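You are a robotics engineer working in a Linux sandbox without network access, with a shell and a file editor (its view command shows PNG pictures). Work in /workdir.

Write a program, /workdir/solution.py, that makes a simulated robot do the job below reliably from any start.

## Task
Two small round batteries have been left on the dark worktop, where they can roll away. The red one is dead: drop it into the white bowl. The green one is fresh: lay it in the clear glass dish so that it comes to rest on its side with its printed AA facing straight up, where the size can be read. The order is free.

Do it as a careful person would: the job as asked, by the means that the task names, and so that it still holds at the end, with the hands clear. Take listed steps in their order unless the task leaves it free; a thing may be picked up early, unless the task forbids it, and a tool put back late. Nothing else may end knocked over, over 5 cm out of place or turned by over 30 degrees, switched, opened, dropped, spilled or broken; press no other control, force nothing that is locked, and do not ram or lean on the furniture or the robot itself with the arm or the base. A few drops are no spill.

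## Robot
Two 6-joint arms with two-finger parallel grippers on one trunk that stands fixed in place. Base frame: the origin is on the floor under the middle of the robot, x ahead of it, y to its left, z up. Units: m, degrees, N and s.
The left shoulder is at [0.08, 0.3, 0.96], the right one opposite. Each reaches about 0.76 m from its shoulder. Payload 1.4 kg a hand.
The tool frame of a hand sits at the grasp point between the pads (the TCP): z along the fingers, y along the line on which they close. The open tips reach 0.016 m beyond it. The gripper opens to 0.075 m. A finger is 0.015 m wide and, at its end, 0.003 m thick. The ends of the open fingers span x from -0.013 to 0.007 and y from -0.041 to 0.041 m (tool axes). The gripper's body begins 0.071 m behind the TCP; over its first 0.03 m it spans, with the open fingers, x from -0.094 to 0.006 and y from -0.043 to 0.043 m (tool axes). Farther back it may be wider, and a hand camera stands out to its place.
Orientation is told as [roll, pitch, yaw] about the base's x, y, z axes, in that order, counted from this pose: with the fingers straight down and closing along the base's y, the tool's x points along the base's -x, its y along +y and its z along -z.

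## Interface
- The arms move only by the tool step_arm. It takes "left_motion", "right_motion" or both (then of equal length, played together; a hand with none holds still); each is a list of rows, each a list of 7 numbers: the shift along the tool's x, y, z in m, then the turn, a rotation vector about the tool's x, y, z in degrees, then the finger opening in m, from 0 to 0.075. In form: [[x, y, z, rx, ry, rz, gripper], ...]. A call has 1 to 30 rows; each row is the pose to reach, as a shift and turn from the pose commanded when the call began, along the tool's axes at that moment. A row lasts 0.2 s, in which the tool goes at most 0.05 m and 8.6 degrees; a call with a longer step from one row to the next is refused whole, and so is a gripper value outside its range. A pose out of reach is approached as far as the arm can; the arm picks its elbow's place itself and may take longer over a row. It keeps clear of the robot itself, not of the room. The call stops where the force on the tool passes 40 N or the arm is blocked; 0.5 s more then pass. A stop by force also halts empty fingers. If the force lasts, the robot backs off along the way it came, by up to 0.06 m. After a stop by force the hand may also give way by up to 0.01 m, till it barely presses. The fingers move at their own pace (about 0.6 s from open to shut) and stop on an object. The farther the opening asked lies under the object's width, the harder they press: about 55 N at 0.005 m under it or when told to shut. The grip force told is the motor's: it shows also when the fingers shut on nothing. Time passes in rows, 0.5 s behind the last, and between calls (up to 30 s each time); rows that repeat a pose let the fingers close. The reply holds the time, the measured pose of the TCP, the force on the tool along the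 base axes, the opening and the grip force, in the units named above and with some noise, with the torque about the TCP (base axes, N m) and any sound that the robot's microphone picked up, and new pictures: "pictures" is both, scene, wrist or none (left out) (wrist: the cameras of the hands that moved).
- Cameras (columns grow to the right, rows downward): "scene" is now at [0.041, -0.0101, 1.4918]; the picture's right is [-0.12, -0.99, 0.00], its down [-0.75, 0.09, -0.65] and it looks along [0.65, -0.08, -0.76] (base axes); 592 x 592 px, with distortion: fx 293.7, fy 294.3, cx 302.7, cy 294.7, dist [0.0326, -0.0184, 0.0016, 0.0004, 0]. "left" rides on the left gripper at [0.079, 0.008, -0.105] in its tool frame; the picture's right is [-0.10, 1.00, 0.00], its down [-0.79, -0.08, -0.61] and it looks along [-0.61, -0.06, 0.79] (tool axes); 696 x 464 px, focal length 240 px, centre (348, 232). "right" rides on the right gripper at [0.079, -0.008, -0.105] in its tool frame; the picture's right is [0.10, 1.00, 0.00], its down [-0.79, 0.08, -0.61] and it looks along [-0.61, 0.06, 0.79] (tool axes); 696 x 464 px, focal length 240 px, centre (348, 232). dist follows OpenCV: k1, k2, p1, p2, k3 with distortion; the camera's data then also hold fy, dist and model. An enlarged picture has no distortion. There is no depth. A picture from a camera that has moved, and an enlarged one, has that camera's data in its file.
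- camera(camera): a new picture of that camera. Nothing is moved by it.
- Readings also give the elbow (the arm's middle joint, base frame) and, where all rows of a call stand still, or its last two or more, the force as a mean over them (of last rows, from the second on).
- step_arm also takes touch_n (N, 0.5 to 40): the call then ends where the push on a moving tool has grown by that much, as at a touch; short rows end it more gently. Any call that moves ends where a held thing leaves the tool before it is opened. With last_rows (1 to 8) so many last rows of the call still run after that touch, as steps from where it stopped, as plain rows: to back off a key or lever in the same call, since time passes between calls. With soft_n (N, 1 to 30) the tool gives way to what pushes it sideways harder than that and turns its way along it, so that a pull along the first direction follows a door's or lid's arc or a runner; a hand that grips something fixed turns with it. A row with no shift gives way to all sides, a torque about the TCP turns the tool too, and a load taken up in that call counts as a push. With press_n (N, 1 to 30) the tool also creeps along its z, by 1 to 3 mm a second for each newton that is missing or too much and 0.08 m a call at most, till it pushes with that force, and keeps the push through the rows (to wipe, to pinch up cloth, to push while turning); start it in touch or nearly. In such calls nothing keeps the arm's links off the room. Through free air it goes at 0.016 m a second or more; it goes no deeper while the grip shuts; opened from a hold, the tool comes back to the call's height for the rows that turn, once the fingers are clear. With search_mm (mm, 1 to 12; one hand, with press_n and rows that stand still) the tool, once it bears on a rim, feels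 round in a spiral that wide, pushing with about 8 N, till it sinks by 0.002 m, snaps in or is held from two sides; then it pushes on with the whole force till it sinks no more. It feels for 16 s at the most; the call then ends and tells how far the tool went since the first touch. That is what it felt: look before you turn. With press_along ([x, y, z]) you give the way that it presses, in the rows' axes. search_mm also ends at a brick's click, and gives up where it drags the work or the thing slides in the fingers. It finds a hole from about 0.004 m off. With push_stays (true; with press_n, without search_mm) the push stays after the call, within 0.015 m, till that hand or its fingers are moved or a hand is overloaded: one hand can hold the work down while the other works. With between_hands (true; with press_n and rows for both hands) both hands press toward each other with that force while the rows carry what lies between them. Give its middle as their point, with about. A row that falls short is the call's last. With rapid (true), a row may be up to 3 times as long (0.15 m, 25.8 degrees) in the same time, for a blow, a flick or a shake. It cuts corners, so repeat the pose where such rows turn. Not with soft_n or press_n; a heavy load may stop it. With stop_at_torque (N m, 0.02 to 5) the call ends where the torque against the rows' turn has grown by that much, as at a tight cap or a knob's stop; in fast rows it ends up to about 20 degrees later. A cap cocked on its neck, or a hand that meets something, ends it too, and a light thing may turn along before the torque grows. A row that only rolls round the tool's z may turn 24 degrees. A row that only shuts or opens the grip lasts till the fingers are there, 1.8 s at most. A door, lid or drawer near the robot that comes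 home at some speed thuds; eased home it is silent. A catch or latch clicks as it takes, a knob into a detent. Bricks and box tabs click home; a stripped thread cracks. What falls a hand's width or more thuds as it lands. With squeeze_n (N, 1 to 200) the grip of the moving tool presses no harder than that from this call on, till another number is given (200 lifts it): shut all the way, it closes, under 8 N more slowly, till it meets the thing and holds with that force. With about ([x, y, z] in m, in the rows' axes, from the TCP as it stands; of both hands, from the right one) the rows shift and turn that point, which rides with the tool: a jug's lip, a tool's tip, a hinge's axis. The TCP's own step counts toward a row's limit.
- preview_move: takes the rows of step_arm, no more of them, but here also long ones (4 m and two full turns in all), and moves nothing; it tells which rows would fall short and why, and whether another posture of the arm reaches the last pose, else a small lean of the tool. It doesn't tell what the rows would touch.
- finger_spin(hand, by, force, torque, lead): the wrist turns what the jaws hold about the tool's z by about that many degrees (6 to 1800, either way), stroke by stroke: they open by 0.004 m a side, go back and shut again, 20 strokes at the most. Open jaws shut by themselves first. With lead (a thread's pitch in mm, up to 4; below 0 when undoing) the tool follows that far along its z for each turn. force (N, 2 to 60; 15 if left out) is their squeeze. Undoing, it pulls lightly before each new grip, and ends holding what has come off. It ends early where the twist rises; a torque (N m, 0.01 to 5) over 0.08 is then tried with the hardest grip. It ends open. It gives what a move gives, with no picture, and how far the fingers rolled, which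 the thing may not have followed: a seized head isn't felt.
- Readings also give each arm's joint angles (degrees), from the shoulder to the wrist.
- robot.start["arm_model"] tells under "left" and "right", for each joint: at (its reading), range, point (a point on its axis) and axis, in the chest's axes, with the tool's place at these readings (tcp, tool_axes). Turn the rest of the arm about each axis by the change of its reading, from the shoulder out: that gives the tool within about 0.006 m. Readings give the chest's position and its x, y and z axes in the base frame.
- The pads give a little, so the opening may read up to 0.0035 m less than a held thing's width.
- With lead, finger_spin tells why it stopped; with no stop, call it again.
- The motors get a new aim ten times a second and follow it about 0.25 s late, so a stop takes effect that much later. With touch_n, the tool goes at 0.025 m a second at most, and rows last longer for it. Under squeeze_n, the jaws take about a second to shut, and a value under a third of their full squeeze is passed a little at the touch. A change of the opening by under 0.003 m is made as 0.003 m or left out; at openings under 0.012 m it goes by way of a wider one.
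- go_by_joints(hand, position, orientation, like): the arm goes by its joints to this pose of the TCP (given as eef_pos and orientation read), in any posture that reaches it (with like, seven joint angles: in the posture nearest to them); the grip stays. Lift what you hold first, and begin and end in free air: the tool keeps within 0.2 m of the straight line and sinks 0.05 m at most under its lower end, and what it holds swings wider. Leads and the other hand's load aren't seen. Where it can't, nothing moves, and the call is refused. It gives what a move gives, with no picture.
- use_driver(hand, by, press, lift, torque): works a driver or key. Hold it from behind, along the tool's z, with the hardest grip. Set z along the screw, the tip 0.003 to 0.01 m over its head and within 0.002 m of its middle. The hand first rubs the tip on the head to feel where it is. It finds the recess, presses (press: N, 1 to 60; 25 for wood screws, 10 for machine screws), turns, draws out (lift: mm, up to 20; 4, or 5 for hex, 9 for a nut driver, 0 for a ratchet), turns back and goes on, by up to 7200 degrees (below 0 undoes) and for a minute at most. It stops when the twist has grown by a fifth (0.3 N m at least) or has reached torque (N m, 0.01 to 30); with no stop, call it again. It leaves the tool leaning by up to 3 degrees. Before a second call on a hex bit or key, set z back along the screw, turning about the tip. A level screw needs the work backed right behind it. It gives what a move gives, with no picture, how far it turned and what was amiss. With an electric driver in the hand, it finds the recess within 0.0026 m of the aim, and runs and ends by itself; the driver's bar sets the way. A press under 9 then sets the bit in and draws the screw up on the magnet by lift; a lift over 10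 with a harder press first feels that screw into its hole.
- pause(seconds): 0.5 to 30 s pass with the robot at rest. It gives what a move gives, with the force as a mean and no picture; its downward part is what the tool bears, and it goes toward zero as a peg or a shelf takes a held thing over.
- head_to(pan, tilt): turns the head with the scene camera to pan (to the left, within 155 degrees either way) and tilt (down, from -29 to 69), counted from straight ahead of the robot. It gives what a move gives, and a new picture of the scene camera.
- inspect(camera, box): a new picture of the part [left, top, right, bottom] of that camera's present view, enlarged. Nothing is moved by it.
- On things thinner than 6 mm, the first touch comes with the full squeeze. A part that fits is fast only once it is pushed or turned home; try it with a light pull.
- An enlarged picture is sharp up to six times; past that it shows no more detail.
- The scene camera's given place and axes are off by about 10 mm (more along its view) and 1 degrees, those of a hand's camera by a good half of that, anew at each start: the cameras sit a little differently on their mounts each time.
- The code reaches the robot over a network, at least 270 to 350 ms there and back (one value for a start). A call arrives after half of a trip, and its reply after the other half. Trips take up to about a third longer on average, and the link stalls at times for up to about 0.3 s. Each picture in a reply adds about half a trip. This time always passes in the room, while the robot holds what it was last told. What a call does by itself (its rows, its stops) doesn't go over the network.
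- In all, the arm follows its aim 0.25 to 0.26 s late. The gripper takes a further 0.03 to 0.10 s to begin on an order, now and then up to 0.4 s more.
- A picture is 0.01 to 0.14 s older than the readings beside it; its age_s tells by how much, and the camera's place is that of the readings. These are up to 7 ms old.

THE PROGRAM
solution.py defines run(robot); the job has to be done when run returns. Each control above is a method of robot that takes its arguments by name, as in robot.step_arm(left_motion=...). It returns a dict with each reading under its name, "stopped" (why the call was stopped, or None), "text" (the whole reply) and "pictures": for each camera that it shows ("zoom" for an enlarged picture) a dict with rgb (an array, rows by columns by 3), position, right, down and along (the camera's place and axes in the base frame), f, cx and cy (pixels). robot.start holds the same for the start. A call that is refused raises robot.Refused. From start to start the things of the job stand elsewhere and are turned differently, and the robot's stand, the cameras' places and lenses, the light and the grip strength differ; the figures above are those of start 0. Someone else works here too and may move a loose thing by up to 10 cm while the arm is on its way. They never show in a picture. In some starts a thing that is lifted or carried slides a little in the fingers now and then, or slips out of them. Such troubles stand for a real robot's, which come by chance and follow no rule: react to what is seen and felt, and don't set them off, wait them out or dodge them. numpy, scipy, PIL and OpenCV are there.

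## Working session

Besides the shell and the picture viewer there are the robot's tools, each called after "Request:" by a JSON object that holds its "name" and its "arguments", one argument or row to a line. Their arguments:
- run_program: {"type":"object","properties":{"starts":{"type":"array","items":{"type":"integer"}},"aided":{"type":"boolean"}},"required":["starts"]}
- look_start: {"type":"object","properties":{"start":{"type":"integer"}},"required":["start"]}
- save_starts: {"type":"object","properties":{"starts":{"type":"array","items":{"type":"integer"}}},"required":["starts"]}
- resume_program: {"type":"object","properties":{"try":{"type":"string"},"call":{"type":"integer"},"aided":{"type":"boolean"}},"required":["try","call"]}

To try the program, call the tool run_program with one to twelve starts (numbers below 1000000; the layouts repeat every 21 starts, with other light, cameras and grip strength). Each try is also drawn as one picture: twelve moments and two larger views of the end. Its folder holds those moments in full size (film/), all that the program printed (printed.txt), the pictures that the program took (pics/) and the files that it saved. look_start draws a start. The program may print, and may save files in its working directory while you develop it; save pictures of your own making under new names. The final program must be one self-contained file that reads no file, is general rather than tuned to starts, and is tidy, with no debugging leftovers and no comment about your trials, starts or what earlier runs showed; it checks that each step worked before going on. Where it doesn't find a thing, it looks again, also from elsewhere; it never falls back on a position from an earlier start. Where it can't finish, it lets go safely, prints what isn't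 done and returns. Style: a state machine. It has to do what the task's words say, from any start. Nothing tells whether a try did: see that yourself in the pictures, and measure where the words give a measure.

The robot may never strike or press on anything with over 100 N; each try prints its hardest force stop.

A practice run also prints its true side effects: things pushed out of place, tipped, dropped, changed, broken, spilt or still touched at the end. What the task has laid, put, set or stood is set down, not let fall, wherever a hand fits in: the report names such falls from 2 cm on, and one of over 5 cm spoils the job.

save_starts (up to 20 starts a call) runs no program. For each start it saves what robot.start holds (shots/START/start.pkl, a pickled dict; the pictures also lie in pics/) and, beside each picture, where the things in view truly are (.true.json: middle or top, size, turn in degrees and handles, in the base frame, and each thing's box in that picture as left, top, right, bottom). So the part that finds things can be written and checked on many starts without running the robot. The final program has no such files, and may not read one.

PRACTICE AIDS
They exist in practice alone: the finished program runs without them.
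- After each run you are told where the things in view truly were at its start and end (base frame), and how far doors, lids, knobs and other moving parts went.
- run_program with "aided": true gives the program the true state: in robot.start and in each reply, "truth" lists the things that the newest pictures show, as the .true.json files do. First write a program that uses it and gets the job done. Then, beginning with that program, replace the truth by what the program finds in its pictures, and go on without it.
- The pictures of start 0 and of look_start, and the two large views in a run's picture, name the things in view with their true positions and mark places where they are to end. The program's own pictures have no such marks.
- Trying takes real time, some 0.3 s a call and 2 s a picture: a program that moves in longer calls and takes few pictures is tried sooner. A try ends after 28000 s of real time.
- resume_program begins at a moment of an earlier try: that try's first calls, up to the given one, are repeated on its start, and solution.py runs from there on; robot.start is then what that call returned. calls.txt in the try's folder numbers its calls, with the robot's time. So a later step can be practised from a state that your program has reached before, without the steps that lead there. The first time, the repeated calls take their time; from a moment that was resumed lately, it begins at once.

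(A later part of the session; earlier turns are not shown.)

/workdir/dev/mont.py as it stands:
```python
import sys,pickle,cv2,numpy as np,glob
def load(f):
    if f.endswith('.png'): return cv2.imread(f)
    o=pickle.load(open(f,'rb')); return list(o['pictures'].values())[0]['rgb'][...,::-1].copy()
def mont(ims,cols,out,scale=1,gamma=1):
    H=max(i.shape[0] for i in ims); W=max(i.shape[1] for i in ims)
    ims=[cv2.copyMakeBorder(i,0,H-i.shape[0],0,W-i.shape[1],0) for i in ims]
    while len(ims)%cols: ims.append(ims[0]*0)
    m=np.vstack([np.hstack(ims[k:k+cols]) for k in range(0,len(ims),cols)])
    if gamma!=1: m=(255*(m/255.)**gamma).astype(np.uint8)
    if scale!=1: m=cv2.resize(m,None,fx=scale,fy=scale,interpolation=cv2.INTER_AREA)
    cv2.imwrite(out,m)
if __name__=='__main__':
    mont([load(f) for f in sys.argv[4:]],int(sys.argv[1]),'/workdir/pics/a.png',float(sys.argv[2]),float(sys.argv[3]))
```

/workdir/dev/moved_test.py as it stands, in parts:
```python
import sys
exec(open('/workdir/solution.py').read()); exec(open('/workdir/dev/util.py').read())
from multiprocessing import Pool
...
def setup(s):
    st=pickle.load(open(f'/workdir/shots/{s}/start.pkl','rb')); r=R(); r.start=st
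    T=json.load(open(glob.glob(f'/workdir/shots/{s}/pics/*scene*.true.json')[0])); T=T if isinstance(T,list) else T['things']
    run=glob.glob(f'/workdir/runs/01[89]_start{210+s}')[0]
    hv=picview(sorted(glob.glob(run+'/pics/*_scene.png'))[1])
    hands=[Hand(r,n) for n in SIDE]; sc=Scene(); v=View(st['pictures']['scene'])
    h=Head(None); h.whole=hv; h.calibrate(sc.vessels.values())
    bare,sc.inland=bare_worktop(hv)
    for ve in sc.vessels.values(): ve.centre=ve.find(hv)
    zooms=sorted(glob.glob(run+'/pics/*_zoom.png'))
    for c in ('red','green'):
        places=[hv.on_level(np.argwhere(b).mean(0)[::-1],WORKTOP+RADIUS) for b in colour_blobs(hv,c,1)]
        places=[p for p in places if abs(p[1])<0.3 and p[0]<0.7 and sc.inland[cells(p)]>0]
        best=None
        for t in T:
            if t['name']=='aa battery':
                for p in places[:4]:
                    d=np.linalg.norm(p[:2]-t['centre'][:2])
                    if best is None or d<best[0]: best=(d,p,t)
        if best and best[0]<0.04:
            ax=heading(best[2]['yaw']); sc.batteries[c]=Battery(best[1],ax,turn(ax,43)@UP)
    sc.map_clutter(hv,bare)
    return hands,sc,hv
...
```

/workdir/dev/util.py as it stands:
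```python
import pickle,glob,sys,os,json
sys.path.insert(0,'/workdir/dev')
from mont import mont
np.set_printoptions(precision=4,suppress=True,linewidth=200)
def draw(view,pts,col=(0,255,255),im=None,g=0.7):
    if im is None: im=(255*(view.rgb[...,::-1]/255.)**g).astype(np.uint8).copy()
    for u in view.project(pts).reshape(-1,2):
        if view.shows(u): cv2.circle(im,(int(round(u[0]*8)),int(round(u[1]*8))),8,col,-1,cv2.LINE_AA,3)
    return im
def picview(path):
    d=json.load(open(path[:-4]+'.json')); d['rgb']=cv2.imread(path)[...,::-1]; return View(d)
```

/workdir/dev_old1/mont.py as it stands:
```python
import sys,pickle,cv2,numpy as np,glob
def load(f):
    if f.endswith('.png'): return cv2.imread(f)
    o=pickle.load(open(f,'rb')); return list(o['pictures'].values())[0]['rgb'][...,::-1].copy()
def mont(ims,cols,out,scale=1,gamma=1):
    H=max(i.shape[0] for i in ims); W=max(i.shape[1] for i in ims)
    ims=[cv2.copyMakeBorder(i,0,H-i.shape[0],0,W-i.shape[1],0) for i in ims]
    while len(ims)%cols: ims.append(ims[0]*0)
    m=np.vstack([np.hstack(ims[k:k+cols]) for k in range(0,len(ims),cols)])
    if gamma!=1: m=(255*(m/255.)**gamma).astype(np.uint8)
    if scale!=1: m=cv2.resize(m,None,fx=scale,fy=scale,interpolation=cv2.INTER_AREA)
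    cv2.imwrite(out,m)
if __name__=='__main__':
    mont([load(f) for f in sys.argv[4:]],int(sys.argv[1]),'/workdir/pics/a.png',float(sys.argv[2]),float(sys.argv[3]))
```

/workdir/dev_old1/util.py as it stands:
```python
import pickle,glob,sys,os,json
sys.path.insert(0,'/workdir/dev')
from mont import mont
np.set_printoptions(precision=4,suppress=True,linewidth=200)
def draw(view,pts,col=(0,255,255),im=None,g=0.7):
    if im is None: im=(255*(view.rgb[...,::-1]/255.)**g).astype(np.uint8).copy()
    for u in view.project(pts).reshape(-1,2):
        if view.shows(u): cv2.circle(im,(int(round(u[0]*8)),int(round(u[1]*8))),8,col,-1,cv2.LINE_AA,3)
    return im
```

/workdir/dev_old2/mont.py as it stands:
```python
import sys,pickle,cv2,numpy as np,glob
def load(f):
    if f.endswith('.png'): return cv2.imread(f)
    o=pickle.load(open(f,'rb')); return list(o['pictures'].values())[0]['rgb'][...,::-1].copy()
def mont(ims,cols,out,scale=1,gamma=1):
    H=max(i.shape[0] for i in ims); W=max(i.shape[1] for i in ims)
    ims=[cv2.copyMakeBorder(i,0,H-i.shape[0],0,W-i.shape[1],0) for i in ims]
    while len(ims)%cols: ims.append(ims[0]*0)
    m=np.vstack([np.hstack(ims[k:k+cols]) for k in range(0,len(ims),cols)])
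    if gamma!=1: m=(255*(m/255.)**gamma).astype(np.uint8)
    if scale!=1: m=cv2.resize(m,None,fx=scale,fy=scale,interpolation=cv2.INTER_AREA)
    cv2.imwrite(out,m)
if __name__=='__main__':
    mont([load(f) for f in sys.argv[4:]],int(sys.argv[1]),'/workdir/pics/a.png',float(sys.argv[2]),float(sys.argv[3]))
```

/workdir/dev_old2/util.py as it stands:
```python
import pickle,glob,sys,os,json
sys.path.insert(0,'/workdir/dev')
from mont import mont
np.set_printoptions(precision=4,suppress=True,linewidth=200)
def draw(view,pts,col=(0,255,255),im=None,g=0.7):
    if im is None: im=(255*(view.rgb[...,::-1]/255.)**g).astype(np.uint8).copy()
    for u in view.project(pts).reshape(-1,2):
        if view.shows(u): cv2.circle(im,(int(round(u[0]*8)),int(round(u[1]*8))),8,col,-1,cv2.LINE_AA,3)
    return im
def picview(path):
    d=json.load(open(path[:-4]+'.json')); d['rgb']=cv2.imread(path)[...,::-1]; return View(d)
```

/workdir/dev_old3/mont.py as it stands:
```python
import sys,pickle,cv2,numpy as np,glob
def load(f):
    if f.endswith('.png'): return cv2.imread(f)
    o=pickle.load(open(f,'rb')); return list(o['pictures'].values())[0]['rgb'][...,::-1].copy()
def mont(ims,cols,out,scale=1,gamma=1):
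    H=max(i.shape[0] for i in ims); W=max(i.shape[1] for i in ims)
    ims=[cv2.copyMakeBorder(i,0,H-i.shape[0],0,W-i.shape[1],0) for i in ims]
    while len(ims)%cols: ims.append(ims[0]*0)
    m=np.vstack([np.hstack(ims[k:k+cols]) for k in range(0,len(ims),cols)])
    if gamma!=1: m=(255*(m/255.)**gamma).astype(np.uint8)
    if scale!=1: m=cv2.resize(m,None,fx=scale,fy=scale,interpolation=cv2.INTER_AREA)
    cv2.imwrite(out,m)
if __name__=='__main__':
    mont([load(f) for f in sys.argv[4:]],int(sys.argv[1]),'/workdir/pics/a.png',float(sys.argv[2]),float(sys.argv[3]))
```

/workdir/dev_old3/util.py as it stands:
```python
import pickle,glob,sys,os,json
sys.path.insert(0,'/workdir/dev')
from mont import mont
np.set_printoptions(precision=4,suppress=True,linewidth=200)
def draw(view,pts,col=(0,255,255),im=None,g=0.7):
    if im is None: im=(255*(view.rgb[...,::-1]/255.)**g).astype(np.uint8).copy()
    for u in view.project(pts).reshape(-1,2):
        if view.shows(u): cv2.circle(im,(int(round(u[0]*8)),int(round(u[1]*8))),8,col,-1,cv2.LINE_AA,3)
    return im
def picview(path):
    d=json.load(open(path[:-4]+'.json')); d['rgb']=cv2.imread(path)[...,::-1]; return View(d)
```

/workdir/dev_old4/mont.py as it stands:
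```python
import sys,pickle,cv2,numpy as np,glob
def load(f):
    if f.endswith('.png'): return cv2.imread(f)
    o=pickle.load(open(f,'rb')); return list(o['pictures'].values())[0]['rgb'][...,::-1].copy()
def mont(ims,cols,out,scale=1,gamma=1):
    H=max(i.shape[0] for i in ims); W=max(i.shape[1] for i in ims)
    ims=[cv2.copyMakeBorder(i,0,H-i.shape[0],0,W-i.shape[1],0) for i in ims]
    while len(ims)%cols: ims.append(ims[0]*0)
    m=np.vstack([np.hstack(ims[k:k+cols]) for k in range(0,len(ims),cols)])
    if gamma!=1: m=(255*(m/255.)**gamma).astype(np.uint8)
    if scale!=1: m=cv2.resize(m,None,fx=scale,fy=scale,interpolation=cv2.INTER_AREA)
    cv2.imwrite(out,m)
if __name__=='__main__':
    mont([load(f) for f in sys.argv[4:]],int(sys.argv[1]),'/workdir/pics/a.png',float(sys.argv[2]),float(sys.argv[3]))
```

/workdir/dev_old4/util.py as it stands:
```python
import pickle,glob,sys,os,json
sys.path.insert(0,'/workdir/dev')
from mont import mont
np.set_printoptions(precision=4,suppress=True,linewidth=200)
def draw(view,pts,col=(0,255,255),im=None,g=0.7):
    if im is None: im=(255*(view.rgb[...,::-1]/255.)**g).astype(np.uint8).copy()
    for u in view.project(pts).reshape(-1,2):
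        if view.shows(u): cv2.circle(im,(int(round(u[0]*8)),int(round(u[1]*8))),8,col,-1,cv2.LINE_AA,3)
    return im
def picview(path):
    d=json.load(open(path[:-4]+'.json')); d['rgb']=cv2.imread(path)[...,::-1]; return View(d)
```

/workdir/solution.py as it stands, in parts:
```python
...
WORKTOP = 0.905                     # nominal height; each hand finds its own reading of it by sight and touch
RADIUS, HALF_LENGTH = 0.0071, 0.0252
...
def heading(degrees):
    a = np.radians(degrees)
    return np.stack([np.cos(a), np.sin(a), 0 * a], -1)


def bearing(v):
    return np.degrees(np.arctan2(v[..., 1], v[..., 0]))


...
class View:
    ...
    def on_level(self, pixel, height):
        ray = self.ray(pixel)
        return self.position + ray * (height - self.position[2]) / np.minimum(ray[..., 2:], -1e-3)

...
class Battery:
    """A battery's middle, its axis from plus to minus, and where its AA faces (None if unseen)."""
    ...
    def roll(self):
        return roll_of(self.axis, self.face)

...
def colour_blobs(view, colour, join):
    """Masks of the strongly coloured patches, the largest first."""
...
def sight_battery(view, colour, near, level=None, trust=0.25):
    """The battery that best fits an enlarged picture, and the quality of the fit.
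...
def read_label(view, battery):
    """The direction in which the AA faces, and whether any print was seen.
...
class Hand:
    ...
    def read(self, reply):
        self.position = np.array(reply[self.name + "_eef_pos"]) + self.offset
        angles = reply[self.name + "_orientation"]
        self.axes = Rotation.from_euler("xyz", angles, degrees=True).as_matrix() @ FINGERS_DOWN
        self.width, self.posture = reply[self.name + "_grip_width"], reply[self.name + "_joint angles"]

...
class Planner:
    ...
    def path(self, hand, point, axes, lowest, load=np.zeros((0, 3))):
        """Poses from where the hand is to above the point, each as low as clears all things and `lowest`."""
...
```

View /workdir/pics/a.png

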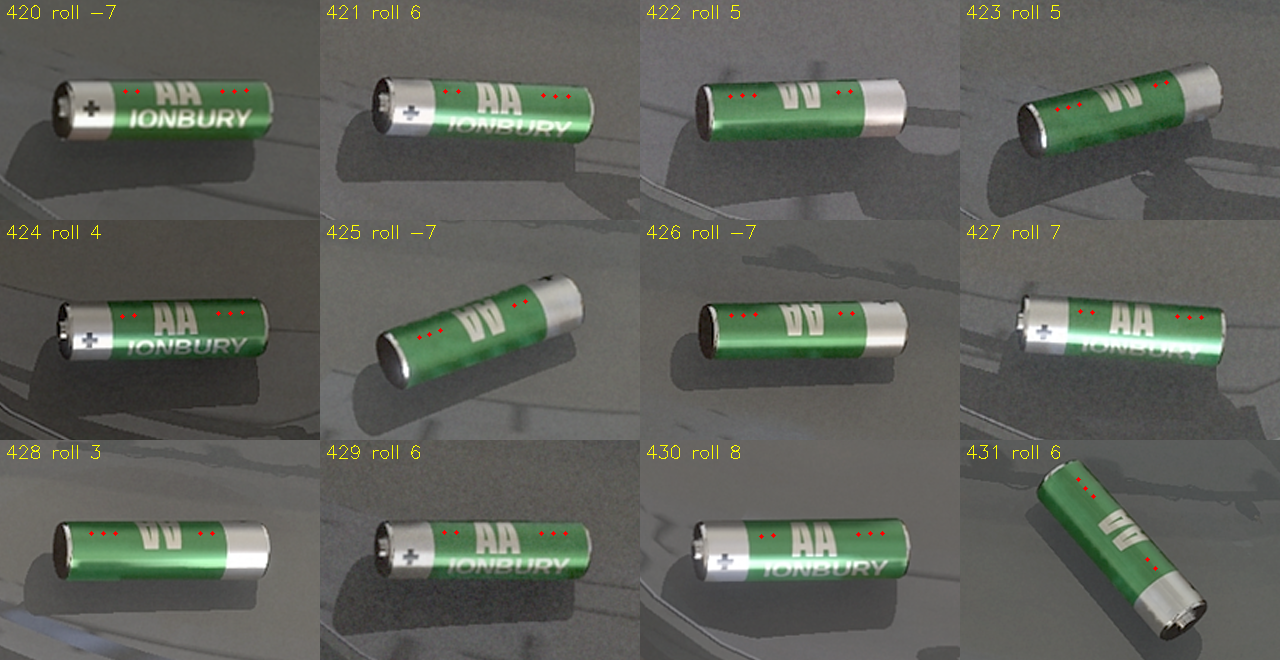

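```bash
cd /workdir; cat > dev/trace.py <<'E'
import sys
exec(open('/workdir/solution.py').read()); exec(open('/workdir/dev/util.py').read())
VERBOSE=False
run=sys.argv[1]; ims=[]
for f in sorted(glob.glob(run+'/pics/*_zoom.png')):
    v=picview(f)
    if v.position[2]<1.4: continue
    bl=colour_blobs(v,'green',3)
    if not bl: continue
    px=np.argwhere(bl[0]).mean(0)[::-1]
    if np.abs(px-v.size/2).max()>25: continue
    p=v.on_level(px,WORKTOP+RADIUS)
    b,q=sight_battery(v,'green',Battery(p,heading(0.0)),WORKTOP+RADIUS); b.face,pr=read_label(v,b)
    print(os.path.basename(f)[:3],np.round(b.centre[:2],3),'yaw',round(bearing(b.axis)),'roll',round(b.roll()),pr,round(q,2),end=' | ')
    c=px.astype(int); im=np.uint8(255*(v.rgb[c[1]-70:c[1]+70,c[0]-80:c[0]+80,::-1]/255)**0.7).copy(); cv2.putText(im,os.path.basename(f)[:3],(2,14),0,0.5,(0,255,255)); ims.append(im)
mont(ims,8,'/workdir/pics/a.png')
E
python3 dev/trace.py runs/027_start425; echo; awk '{printf "%s", $4=="step_arm"?"s":$4=="inspect"?"i":$4=="camera"?"c":$4=="head_to"?"\nH"$1" ":"J"}' runs/027_start425/calls.txt
```

```text
016 [0.538 0.066] yaw 99 roll 45 True 0.93 | 026 [0.538 0.066] yaw 98 roll 44 True 0.95 | 071 [0.538 0.066] yaw 99 roll 45 True 0.96 | 108 [0.538 0.066] yaw 98 roll 45 True 0.95 | 140 [0.538 0.066] yaw 98 roll 45 True 0.96 | 149 [0.538 0.066] yaw 99 roll 44 True 0.96 | 157 [0.538 0.066] yaw 98 roll 45 True 0.95 | 165 [0.538 0.066] yaw 99 roll 45 True 0.96 | 173 [0.538 0.066] yaw 98 roll 45 True 0.95 | 181 [0.538 0.066] yaw 98 roll 45 True 0.96 | 189 [0.538 0.066] yaw 99 roll 45 True 0.96 | 197 [0.538 0.066] yaw 99 roll 45 True 0.95 | 205 [0.538 0.066] yaw 99 roll 45 True 0.93 | 213 [0.538 0.066] yaw 98 roll 45 True 0.95 | 221 [0.538 0.066] yaw 99 roll 45 True 0.96 | 260 [0.538 0.066]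 yaw 98 roll 45 True 0.96 | 288 [0.544 0.061] yaw 99 roll 110 False 1.0 | 333 [0.437 0.004] yaw 62 roll 121 False 1.0 | 380 [0.486 0.301] yaw 62 roll -20 True 0.82 | 420 [0.494 0.301] yaw 61 roll -20 True 0.84 | 462 [0.462 0.044] yaw 110 roll 4 True 0.95 | 472 [0.462 0.044] yaw 110 roll 4 True 0.96 | 521 [ 0.416 -0.188] yaw 111 roll -7 True 1.0 | 
ssisssis
H9 iisciss
H17 iiscisisisssisssisissssisssssssssss
H53 iiscisisssisssisssisssisssssJs
H84 iiscisisssisisssissssisscsJs
H113 iisciss
H121 iisciss
H129 iisciss
H137 iisciss
H145 iisciss
H153 iisciss
H161 iisciss
H169 iisciss
H177 iisciss
H185 iisciss
H193 iiscisississsisssisssissssssssscsssss
H231 iiscisisssisssissssisscsJs
H258 iiscisisisssisssissssissssiscisssssssssssss
H302 iiscisisssisssisssissssisciscisssssssssssssss
H348 iiscisisisssisssisssissssissssssssssss
H387 iiscisisisissssisssissssisciscissssssssss
H429 iisscisss
H439 iisscississsisssisssissssissciscisssssssssssssss
H488 ii
```

View /workdir/pics/a.png

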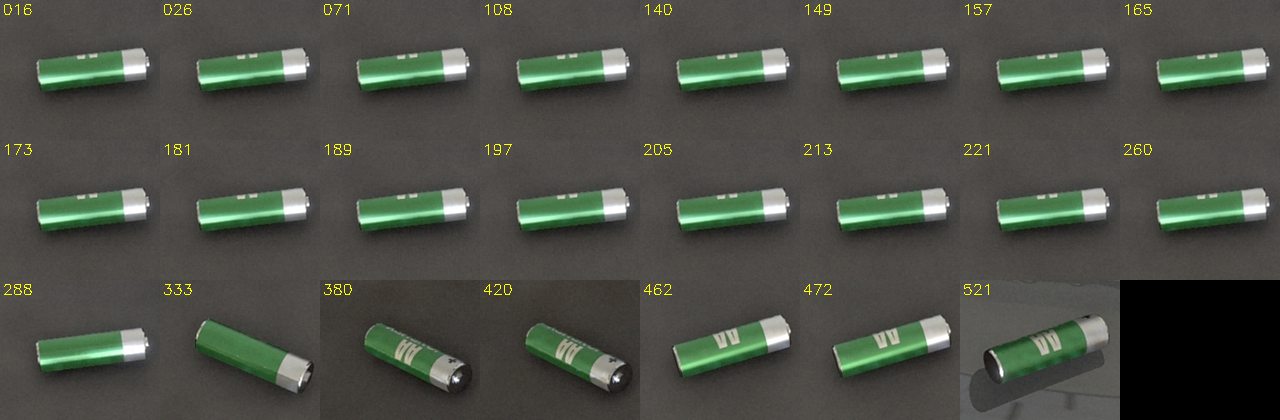

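```bash
cd /workdir; P=runs/027_start425/pics; ls $P | grep png | awk -F_ '$1>=105 && $1<=230' | tr '\n' ' '; python3 dev/mont.py 4 0.45 0.7 $(ls $P/*_zoom.png | awk -F/ '{n=substr($NF,1,3)+0} n==107||n==139||(n>=141&&n<=147)||(n>=150&&n<=155)||(n>=158&&n<=163)||(n>=190&&n<=195)||(n>=214&&n<=219)||(n>=222&&n<=226)') 
```

```text
106_scene.png 107_zoom.png 108_zoom.png 111_scene.png 112_zoom.png 114_zoom.png 119_zoom.png 121_zoom.png 125_zoom.png 131_zoom.png 134_scene.png 138_scene.png 139_zoom.png 140_zoom.png 143_scene.png 144_zoom.png 147_scene.png 148_zoom.png 149_zoom.png 151_scene.png 152_zoom.png 155_scene.png 156_zoom.png 157_zoom.png 159_scene.png 160_zoom.png 163_scene.png 164_zoom.png 165_zoom.png 167_scene.png 168_zoom.png 171_scene.png 172_zoom.png 173_zoom.png 175_scene.png 176_zoom.png 179_scene.png 180_zoom.png 181_zoom.png 183_scene.png 184_zoom.png 187_scene.png 188_zoom.png 189_zoom.png 191_scene.png 192_zoom.png 195_scene.png 196_zoom.png 197_zoom.png 199_scene.png 200_zoom.png 203_scene.png 204_zoom.png 205_zoom.png 207_scene.png 208_zoom.png 211_scene.png 212_zoom.png 213_zoom.png 215_scene.png 216_zoom.png 219_scene.png 220_zoom.png 221_zoom.png 223_scene.png 224_zoom.png 226_zoom.png 229_zoom.png 
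```

View /workdir/pics/a.png

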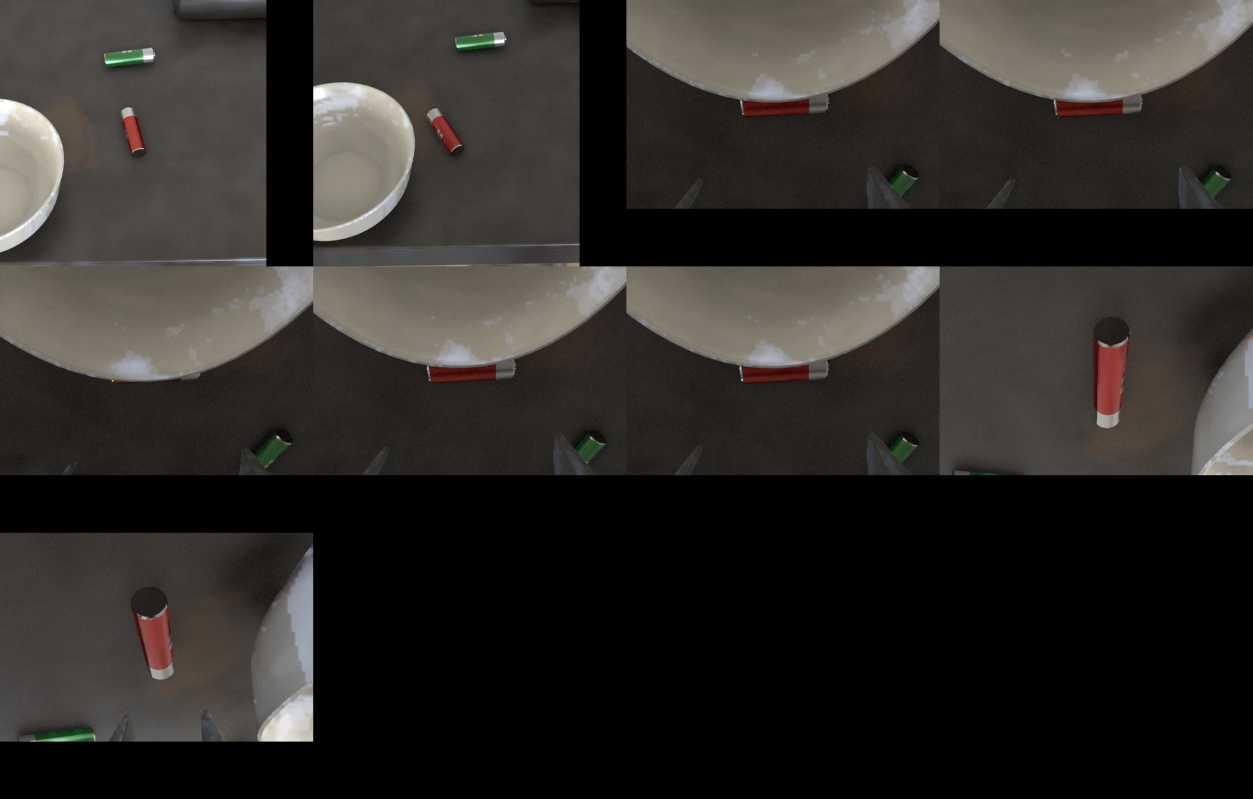

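```bash
cd /workdir; cmp solution.py /tmp/final_v4.py && echo same; wc -l solution.py; ls dev; ls runs | tail -20; cat dev/build.sh
```

```text
same
1365 solution.py
banked.py
bench.py
bench2.py
build.sh
check.py
collect.py
debug.py
ed.py
exp1.py
kin.py
lib0.py
mont.py
moved_test.py
p1_base.py
p2_battery.py
p3_label.py
p4_vessel.py
p5_arm.py
p6_plan.py
p7_job.py
picmap.py
plan_test.py
rel.py
roll_test.py
rows.py
story.py
trace.py
util.py
025_start302
025_start304
025_start306
025_start308
025_start310
026_start304
026_start306
026_start308
027_start420
027_start421
027_start422
027_start423
027_start424
027_start425
027_start426
027_start427
027_start428
027_start429
027_start430
027_start431
#!/bin/bash
# usage: build.sh dev|final
cd /workdir
P="dev/p1_base.py dev/p2_battery.py dev/p3_label.py dev/p4_vessel.py dev/p5_arm.py dev/p6_plan.py dev/p7_job.py"
if [ "$1" = final ]; then cat $P | grep -v '# DEV$' > solution.py; else cat $P dev/debug.py > solution.py; fi
python3 -m py_compile solution.py && wc -l solution.py
```

```bash
cd /workdir; cat dev/p6_plan.py
```

```text
# ---------------------------------------------------------------- what stands where

class Scene:
    """The worktop and the things on it, where the head camera sees them."""

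    def __init__(self):
        self.vessels = {
            "red": Vessel("white bowl", [(0.032, 0.007), (0.055, 0.025), (0.07, 0.063)],
                          [(0.0716, 0.063, 1.0)], True, 0.55),
            "green": Vessel("glass dish", [(0.07, 0.005), (0.08, 0.046)],
                            [(0.0811, 0.046, 0.6), (0.0722, 0.005, 0.4)], False, 0.36)}
        self.batteries = {"red": None, "green": None}
        self.clutter = self.inland = None

    def located(self):
        return all(vessel.centre is not None for vessel in self.vessels.values())

    def floor(self, point):
        """The height above the worktop of what a battery lies on at this point."""
        return max([vessel.floor for vessel in self.vessels.values() if vessel.holds(point)], default=0.0)

    def level(self, point):
        return WORKTOP + self.floor(point) + RADIUS

    def map_clutter(self, view, bare):
        """Whatever is neither bare worktop nor one of the job's things counts as clutter."""
        known = bare | (self.inland < 0.01)
        for vessel in self.vessels.values():
            rim = vessel.rim()
            known |= footprint(np.vstack([rim, view.on_level(view.project(rim), WORKTOP)]), 0.014)
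        for battery in filter(None, self.batteries.values()):
            known |= footprint(view.on_level(view.project(battery.spine()), WORKTOP), 0.02)
        self.clutter = cv2.morphologyEx(np.uint8(~known), cv2.MORPH_OPEN, disc(0.006)) > 0

    def heights(self, colour):
        """How high each cell stands in the way of handling this battery; -1 where nothing does."""
        heights = np.where(self.clutter, 0.04, -1.0)
        heights[footprint(self.batteries[colour].spine(), 0.02)] = -1.0
        for other, battery in self.batteries.items():
            if other != colour and battery:
                heights[footprint(battery.spine(), RADIUS)] = self.floor(battery.centre) + 2 * RADIUS
        for vessel in self.vessels.values():
            radius = np.linalg.norm(AREA - vessel.centre, axis=-1)
            wall = (radius > vessel.wall[0, 0]) & (radius < vessel.radius + 0.004)
            heights[wall] = np.interp(radius[wall] + 0.002, *vessel.wall.T)
        return np.float32(heights)


# ---------------------------------------------------------------- choosing grasps, places and paths

FLATS, UPPERMOST = 14, 6.5              # a battery settles in so many even rolls; this one has the AA on top
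TOLERANCE = 12.0                        # degrees by which the AA may be seen to face away from straight up
YAW_STEP, ROLL_STEP = 15.0, 36.0 / FLATS
YAWS, ROLLS = np.arange(0.0, 360.0, YAW_STEP), ROLL_STEP * np.arange(10 * FLATS)    # rolls count from UPPERMOST
TILTS = ROLL_STEP * np.arange(-9, 18)
MARGINS = {-0.004: 6.0, 0.002: 4.5, 0.008: 1.5, 0.016: 0.4}     # the cost of passing closer; one more grasp costs 1
CRAMPED, HOPELESS = 19.0, 32.0          # costs at which a hand's stance, and a whole plan, are given up
# The hand's yaw from the battery's axis, its bank, the opening and the cost: by the ends, across the barrel more or
# less squarely, or across it with the hand banked, which reaches farther but holds with the fingertips alone.
GRIPS = [(90, 0, WIDE, 0.0), (-90, 0, WIDE, 0.0), (0, 0, SLIM, 1.0), (180, 0, SLIM, 1.0)]
GRIPS += [(end + skew, 0, NARROW + 0.0003 * abs(skew), (skew / 22) ** 2)
          for skew in range(-40, 41, 10) for end in (0, 180)]
GRIPS += [(end + skew, bank, 0.028 + 0.0003 * abs(skew), 1 + (skew / 22) ** 2 + (bank / 12) ** 2)
          for bank in (20, -20, 28, -28, 35, -35) for skew in range(-30, 31, 15) for end in (0, 180)]

Grasp = namedtuple("Grasp", "hand turn tilt bank opening")
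Place = namedtuple("Place", "point axes")


def hand_shape(opening):
    """Points on the fingers, the gripper's body and the camera: tool axes, from PINCH."""
    points = [[x, y, -0.071] for x in np.linspace(-0.094, 0.006, 7) for y in (-0.043, 0.0, 0.043)]
    points += [[x, y, -0.1] for x in np.linspace(0.02, 0.07, 5) for y in (-0.015, 0.015)]
    points += [[0.088 + 0.025 * x, y, -0.117 + 0.025 * z]
               for x, z, _ in heading(np.arange(-45.0, 136.0, 45.0)) for y in (-0.026, 0.0, 0.026)]
    for depth in (0.0, 0.008, 0.017, 0.028, 0.04, 0.054, 0.07):
        outer = opening / 2 + 0.003 + 0.185 * depth + 2.6 * depth ** 2
        points += [[x, side * y, 0.016 - depth] for side in (1, -1) for y in (opening / 2, outer)
                   for x in np.linspace(0.007, -0.003 - 0.93 * depth, 2 + int(depth / 0.018))]
    return np.array(points) - PINCH


def headroom(grasp):
    """How far the lower fingertip of a banked hand keeps PINCH above a lying battery's axis."""
    return max(0.0, -(hand_shape(grasp.opening) @ hand_axes(0, grasp.tilt, grasp.bank)[2]).min() - RADIUS)


def as_held(battery, axes, opening):
    """A lying battery in the axes of the tool that has shut on it; the fingers turn it square as they shut."""
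    square = axes[:, 1] if opening == WIDE else unit(np.cross(axes[:, 1], UP))
    to_tool = axes.T @ turn_between(battery.axis, square * np.sign(square @ battery.axis))
    return Battery(PINCH, to_tool @ battery.axis, to_tool @ battery.face)


def step_index(angle, step):
    return np.rint(angle / step).astype(int) % round(360 / step)


class Planner:
    """Weighs the ways to get one battery to its goal, with stops to set it down and grasp it anew."""

    def __init__(self, scene, hands, colour):
        self.scene, self.hands, self.colour = scene, hands, colour
        heights = scene.heights(colour)
        self.walls = {margin: (cv2.dilate if margin > 0 else cv2.erode)(heights, disc(abs(margin))) + margin
                      for margin in MARGINS}
        self.spots, spot_costs, self.goals = self.find_spots(heights)
        self.stances = {}
        for hand in hands:
            spot, yaw, tilt = (grid.ravel() for grid in np.meshgrid(np.arange(len(self.spots)), YAWS, TILTS))
            costs = self.stance_costs(hand, self.spots[spot], yaw, tilt, WIDE) + spot_costs[spot]
            usable = costs < 3
            self.stances[hand] = spot[usable], yaw[usable], tilt[usable], costs[usable]
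        self.values = self.costs_to_go()

    def find_spots(self, heights):
        """Where the battery may be let go: points, their costs, and which of them are its goal."""
        scene, spots = self.scene, []
        goal = scene.vessels[self.colour]
        middle = np.r_[goal.centre, scene.level(goal.centre)]
        if self.colour == "red":
            spots += [(middle + drop * UP, 200 * drop ** 2, True) for drop in (0.012, 0.025, 0.04, 0.055)]
        else:
            spots += [(middle, 0.0, True)] + [(middle + 0.02 * heading(a), 0.15, True) for a in range(0, 360, 60)]
        room = np.minimum(ndimage.distance_transform_edt(heights < 0) * CELL, scene.inland - 0.02)
        for place in AREA[::10, ::20].reshape(-1, 2):
            point = np.r_[place, WORKTOP + RADIUS]
            handy = min(np.linalg.norm(place - hand.reach.base[:2]) for hand in self.hands) < 0.57
            if handy and abs(place[1]) < 0.3 and room[cells(point)] > 0.05 and not scene.floor(point):
                spots.append((point, 0.1 + 10 * max(0.0, 0.08 - room[cells(point)]), False))
        return tuple(np.array(column) for column in zip(*spots))

    def overlaps(self, points, margin):
        return points[..., 2] - WORKTOP < self.walls[margin][cells(points)]

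    def stance_costs(self, hand, points, yaws, tilts, opening, bank=0):
        """How awkward it is to hold the hand so: near joint limits, near things, or steeply turned."""
        axes, shape = hand_axes(yaws, tilts, bank), hand_shape(opening)
        body_height = points[:, 2] - WORKTOP + (axes[:, 2] @ shape[shape[:, 2] < -0.07].T).min(-1)
        spare = np.minimum(hand.reach.margin(points, axes), hand.reach.margin(points + 0.012 * UP, axes))
        sideways = hand.reach.off_radial(points, yaws)
        costs = np.maximum(0, 8 - spare) / 10 + 0.2 * (sideways / 90) ** 2 + 0.25 * ((tilts - 15) / 30) ** 4
        costs[(spare < 3) | (np.abs(sideways) > 105) | (body_height < 0.012)] = np.inf
        usable = np.isfinite(costs)
        placed = points[usable, None] + shape @ axes[usable].transpose(0, 2, 1)
        for margin, cost in MARGINS.items():
            touching = self.overlaps(placed, margin).sum(-1)
            costs[usable] += cost * np.where(touching, 1 + 0.05 * touching, 0)
        return np.where(costs < CRAMPED, costs, np.inf)

    def costs_to_go(self):
        """For each spot, yaw and roll in which the battery is let go: the cost of finishing with grasps by the ends."""
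        flats = ROLLS[::10]
        misses = wrap(ROLLS - flats[:, None])
        chances = stats.norm.cdf(misses + 180 / FLATS, scale=5) - stats.norm.cdf(misses - 180 / FLATS, scale=5)
        unsteady = (np.abs(misses).min(0) / 10) ** 2 * (self.colour == "green")
        resting = np.full((len(self.spots), len(YAWS), FLATS), HOPELESS)
        resting[self.goals, :, 0 if self.colour == "green" else slice(None)] = 0.0
        for _ in range(12):
            letting_go = resting @ chances + unsteady
            for spot, yaw, tilt, cost in self.stances.values():
                for sense in (1, -1):
                    lying = spot[:, None], step_index(yaw + 90 * sense, YAW_STEP)[:, None]
                    rolls = step_index(ROLLS - sense * tilt[:, None], ROLL_STEP)
                    holding = (cost[:, None] + letting_go[(*lying, rolls)]).min(0, initial=HOPELESS)
                    taken = step_index(flats + sense * tilt[:, None], ROLL_STEP)
                    np.minimum.at(resting, (*lying, np.arange(FLATS)), 1 + cost[:, None] + holding[taken])
        return resting @ chances + unsteady

    def best_place(self, hand, held, start, haste=0.5):
        """The cheapest way to put down a battery that sits in the hand as `held`, and its cost.

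        `haste` is the cost of each metre that it is carried from `start`.
        """
        spot, yaw, tilt, cost = self.stances[hand]
        if not len(spot):
            return None, np.inf
        axes = hand_axes(yaw, tilt)
        axis, face = axes @ held.axis, axes @ held.face
        dropped = self.goals[spot] & (self.colour == "red")
        lying = spot, step_index(bearing(axis), YAW_STEP), step_index(roll_of(axis, face) - UPPERMOST, ROLL_STEP)
        cost = (cost + np.where(dropped, 0, (axis[:, 2] / 0.08) ** 2)
                + haste * np.linalg.norm((self.spots[spot] - start)[:, :2], axis=-1) + self.values[lying])
        best = cost.argmin()
        return Place(self.spots[spot[best]], axes[best]), cost[best]

    def best_grasp(self, battery, failed):
        """The grasp that leads to the goal at least cost, or None; those like the failed ones cost more."""
        best, least = None, HOPELESS
        points = np.tile(battery.centre, (len(TILTS), 1))
        for hand in self.hands:
            for swing, bank, opening, grip_cost in GRIPS:
                if sum(n.startswith("BANKED") for n in NOTES) < FORCE_BANK and abs(bank) != FORCED[(sum(n.startswith("BANKED") for n in NOTES) + int(hand.robot.start["left_eef_pos"][0] * 1e4)) % len(FORCED)]: continue  # DEV
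                yaws = np.full(len(TILTS), bearing(battery.axis) + swing)
                costs = self.stance_costs(hand, points, yaws, TILTS, opening, bank) + grip_cost
                for tilt, axes, cost in zip(TILTS, hand_axes(yaws, TILTS, bank), costs):
                    sight_line = np.outer(np.linspace(0.2, 1, 25), axes @ (hand.camera.position - PINCH))
                    cost += 0.6 * self.overlaps(battery.centre + sight_line, 0.002).any()
                    cost += sum(old.hand is hand and old.turn == swing and abs(old.tilt - tilt) < 10 for old in failed)
                    if cost < least:
                        cost += self.best_place(hand, as_held(battery, axes, opening), battery.centre)[1]
                        if cost < least:
                            best, least = Grasp(hand, swing, tilt, bank, opening), cost
        if VERBOSE: print("  grasp", best and (best.hand.name, *best[1:]), round(least, 2), len(self.spots))  # DEV
        return best

    def path(self, hand, point, axes, lowest, load=np.zeros((0, 3))):
        """Poses from where the hand is to above the point, each as low as clears all things and `lowest`."""
        places, turns = hand.course(np.r_[point[:2], hand.point[2]], axes)
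        places[:, 2] = 0.0
        shape = np.vstack([hand_shape(max(hand.width, 0.02)), load])
        heights = np.maximum(WORKTOP + lowest, hand.point[2] - 0.02 * np.arange(len(places)))
        for k in range(len(places)):
            for _ in range(20):
                place = places[k] + heights[k] * UP
                body = place + shape @ hand.reach.lean_in(place, turns[k])[1].T
                if not self.overlaps(body, 0.016).any() and body[:, 2].min() > WORKTOP + 0.016:
                    break
                heights[k] += 0.006
        places[:, 2] = ndimage.maximum_filter1d(heights, 3)
        return [hand.reach.lean_in(*stop) for stop in zip(places, turns)]
```

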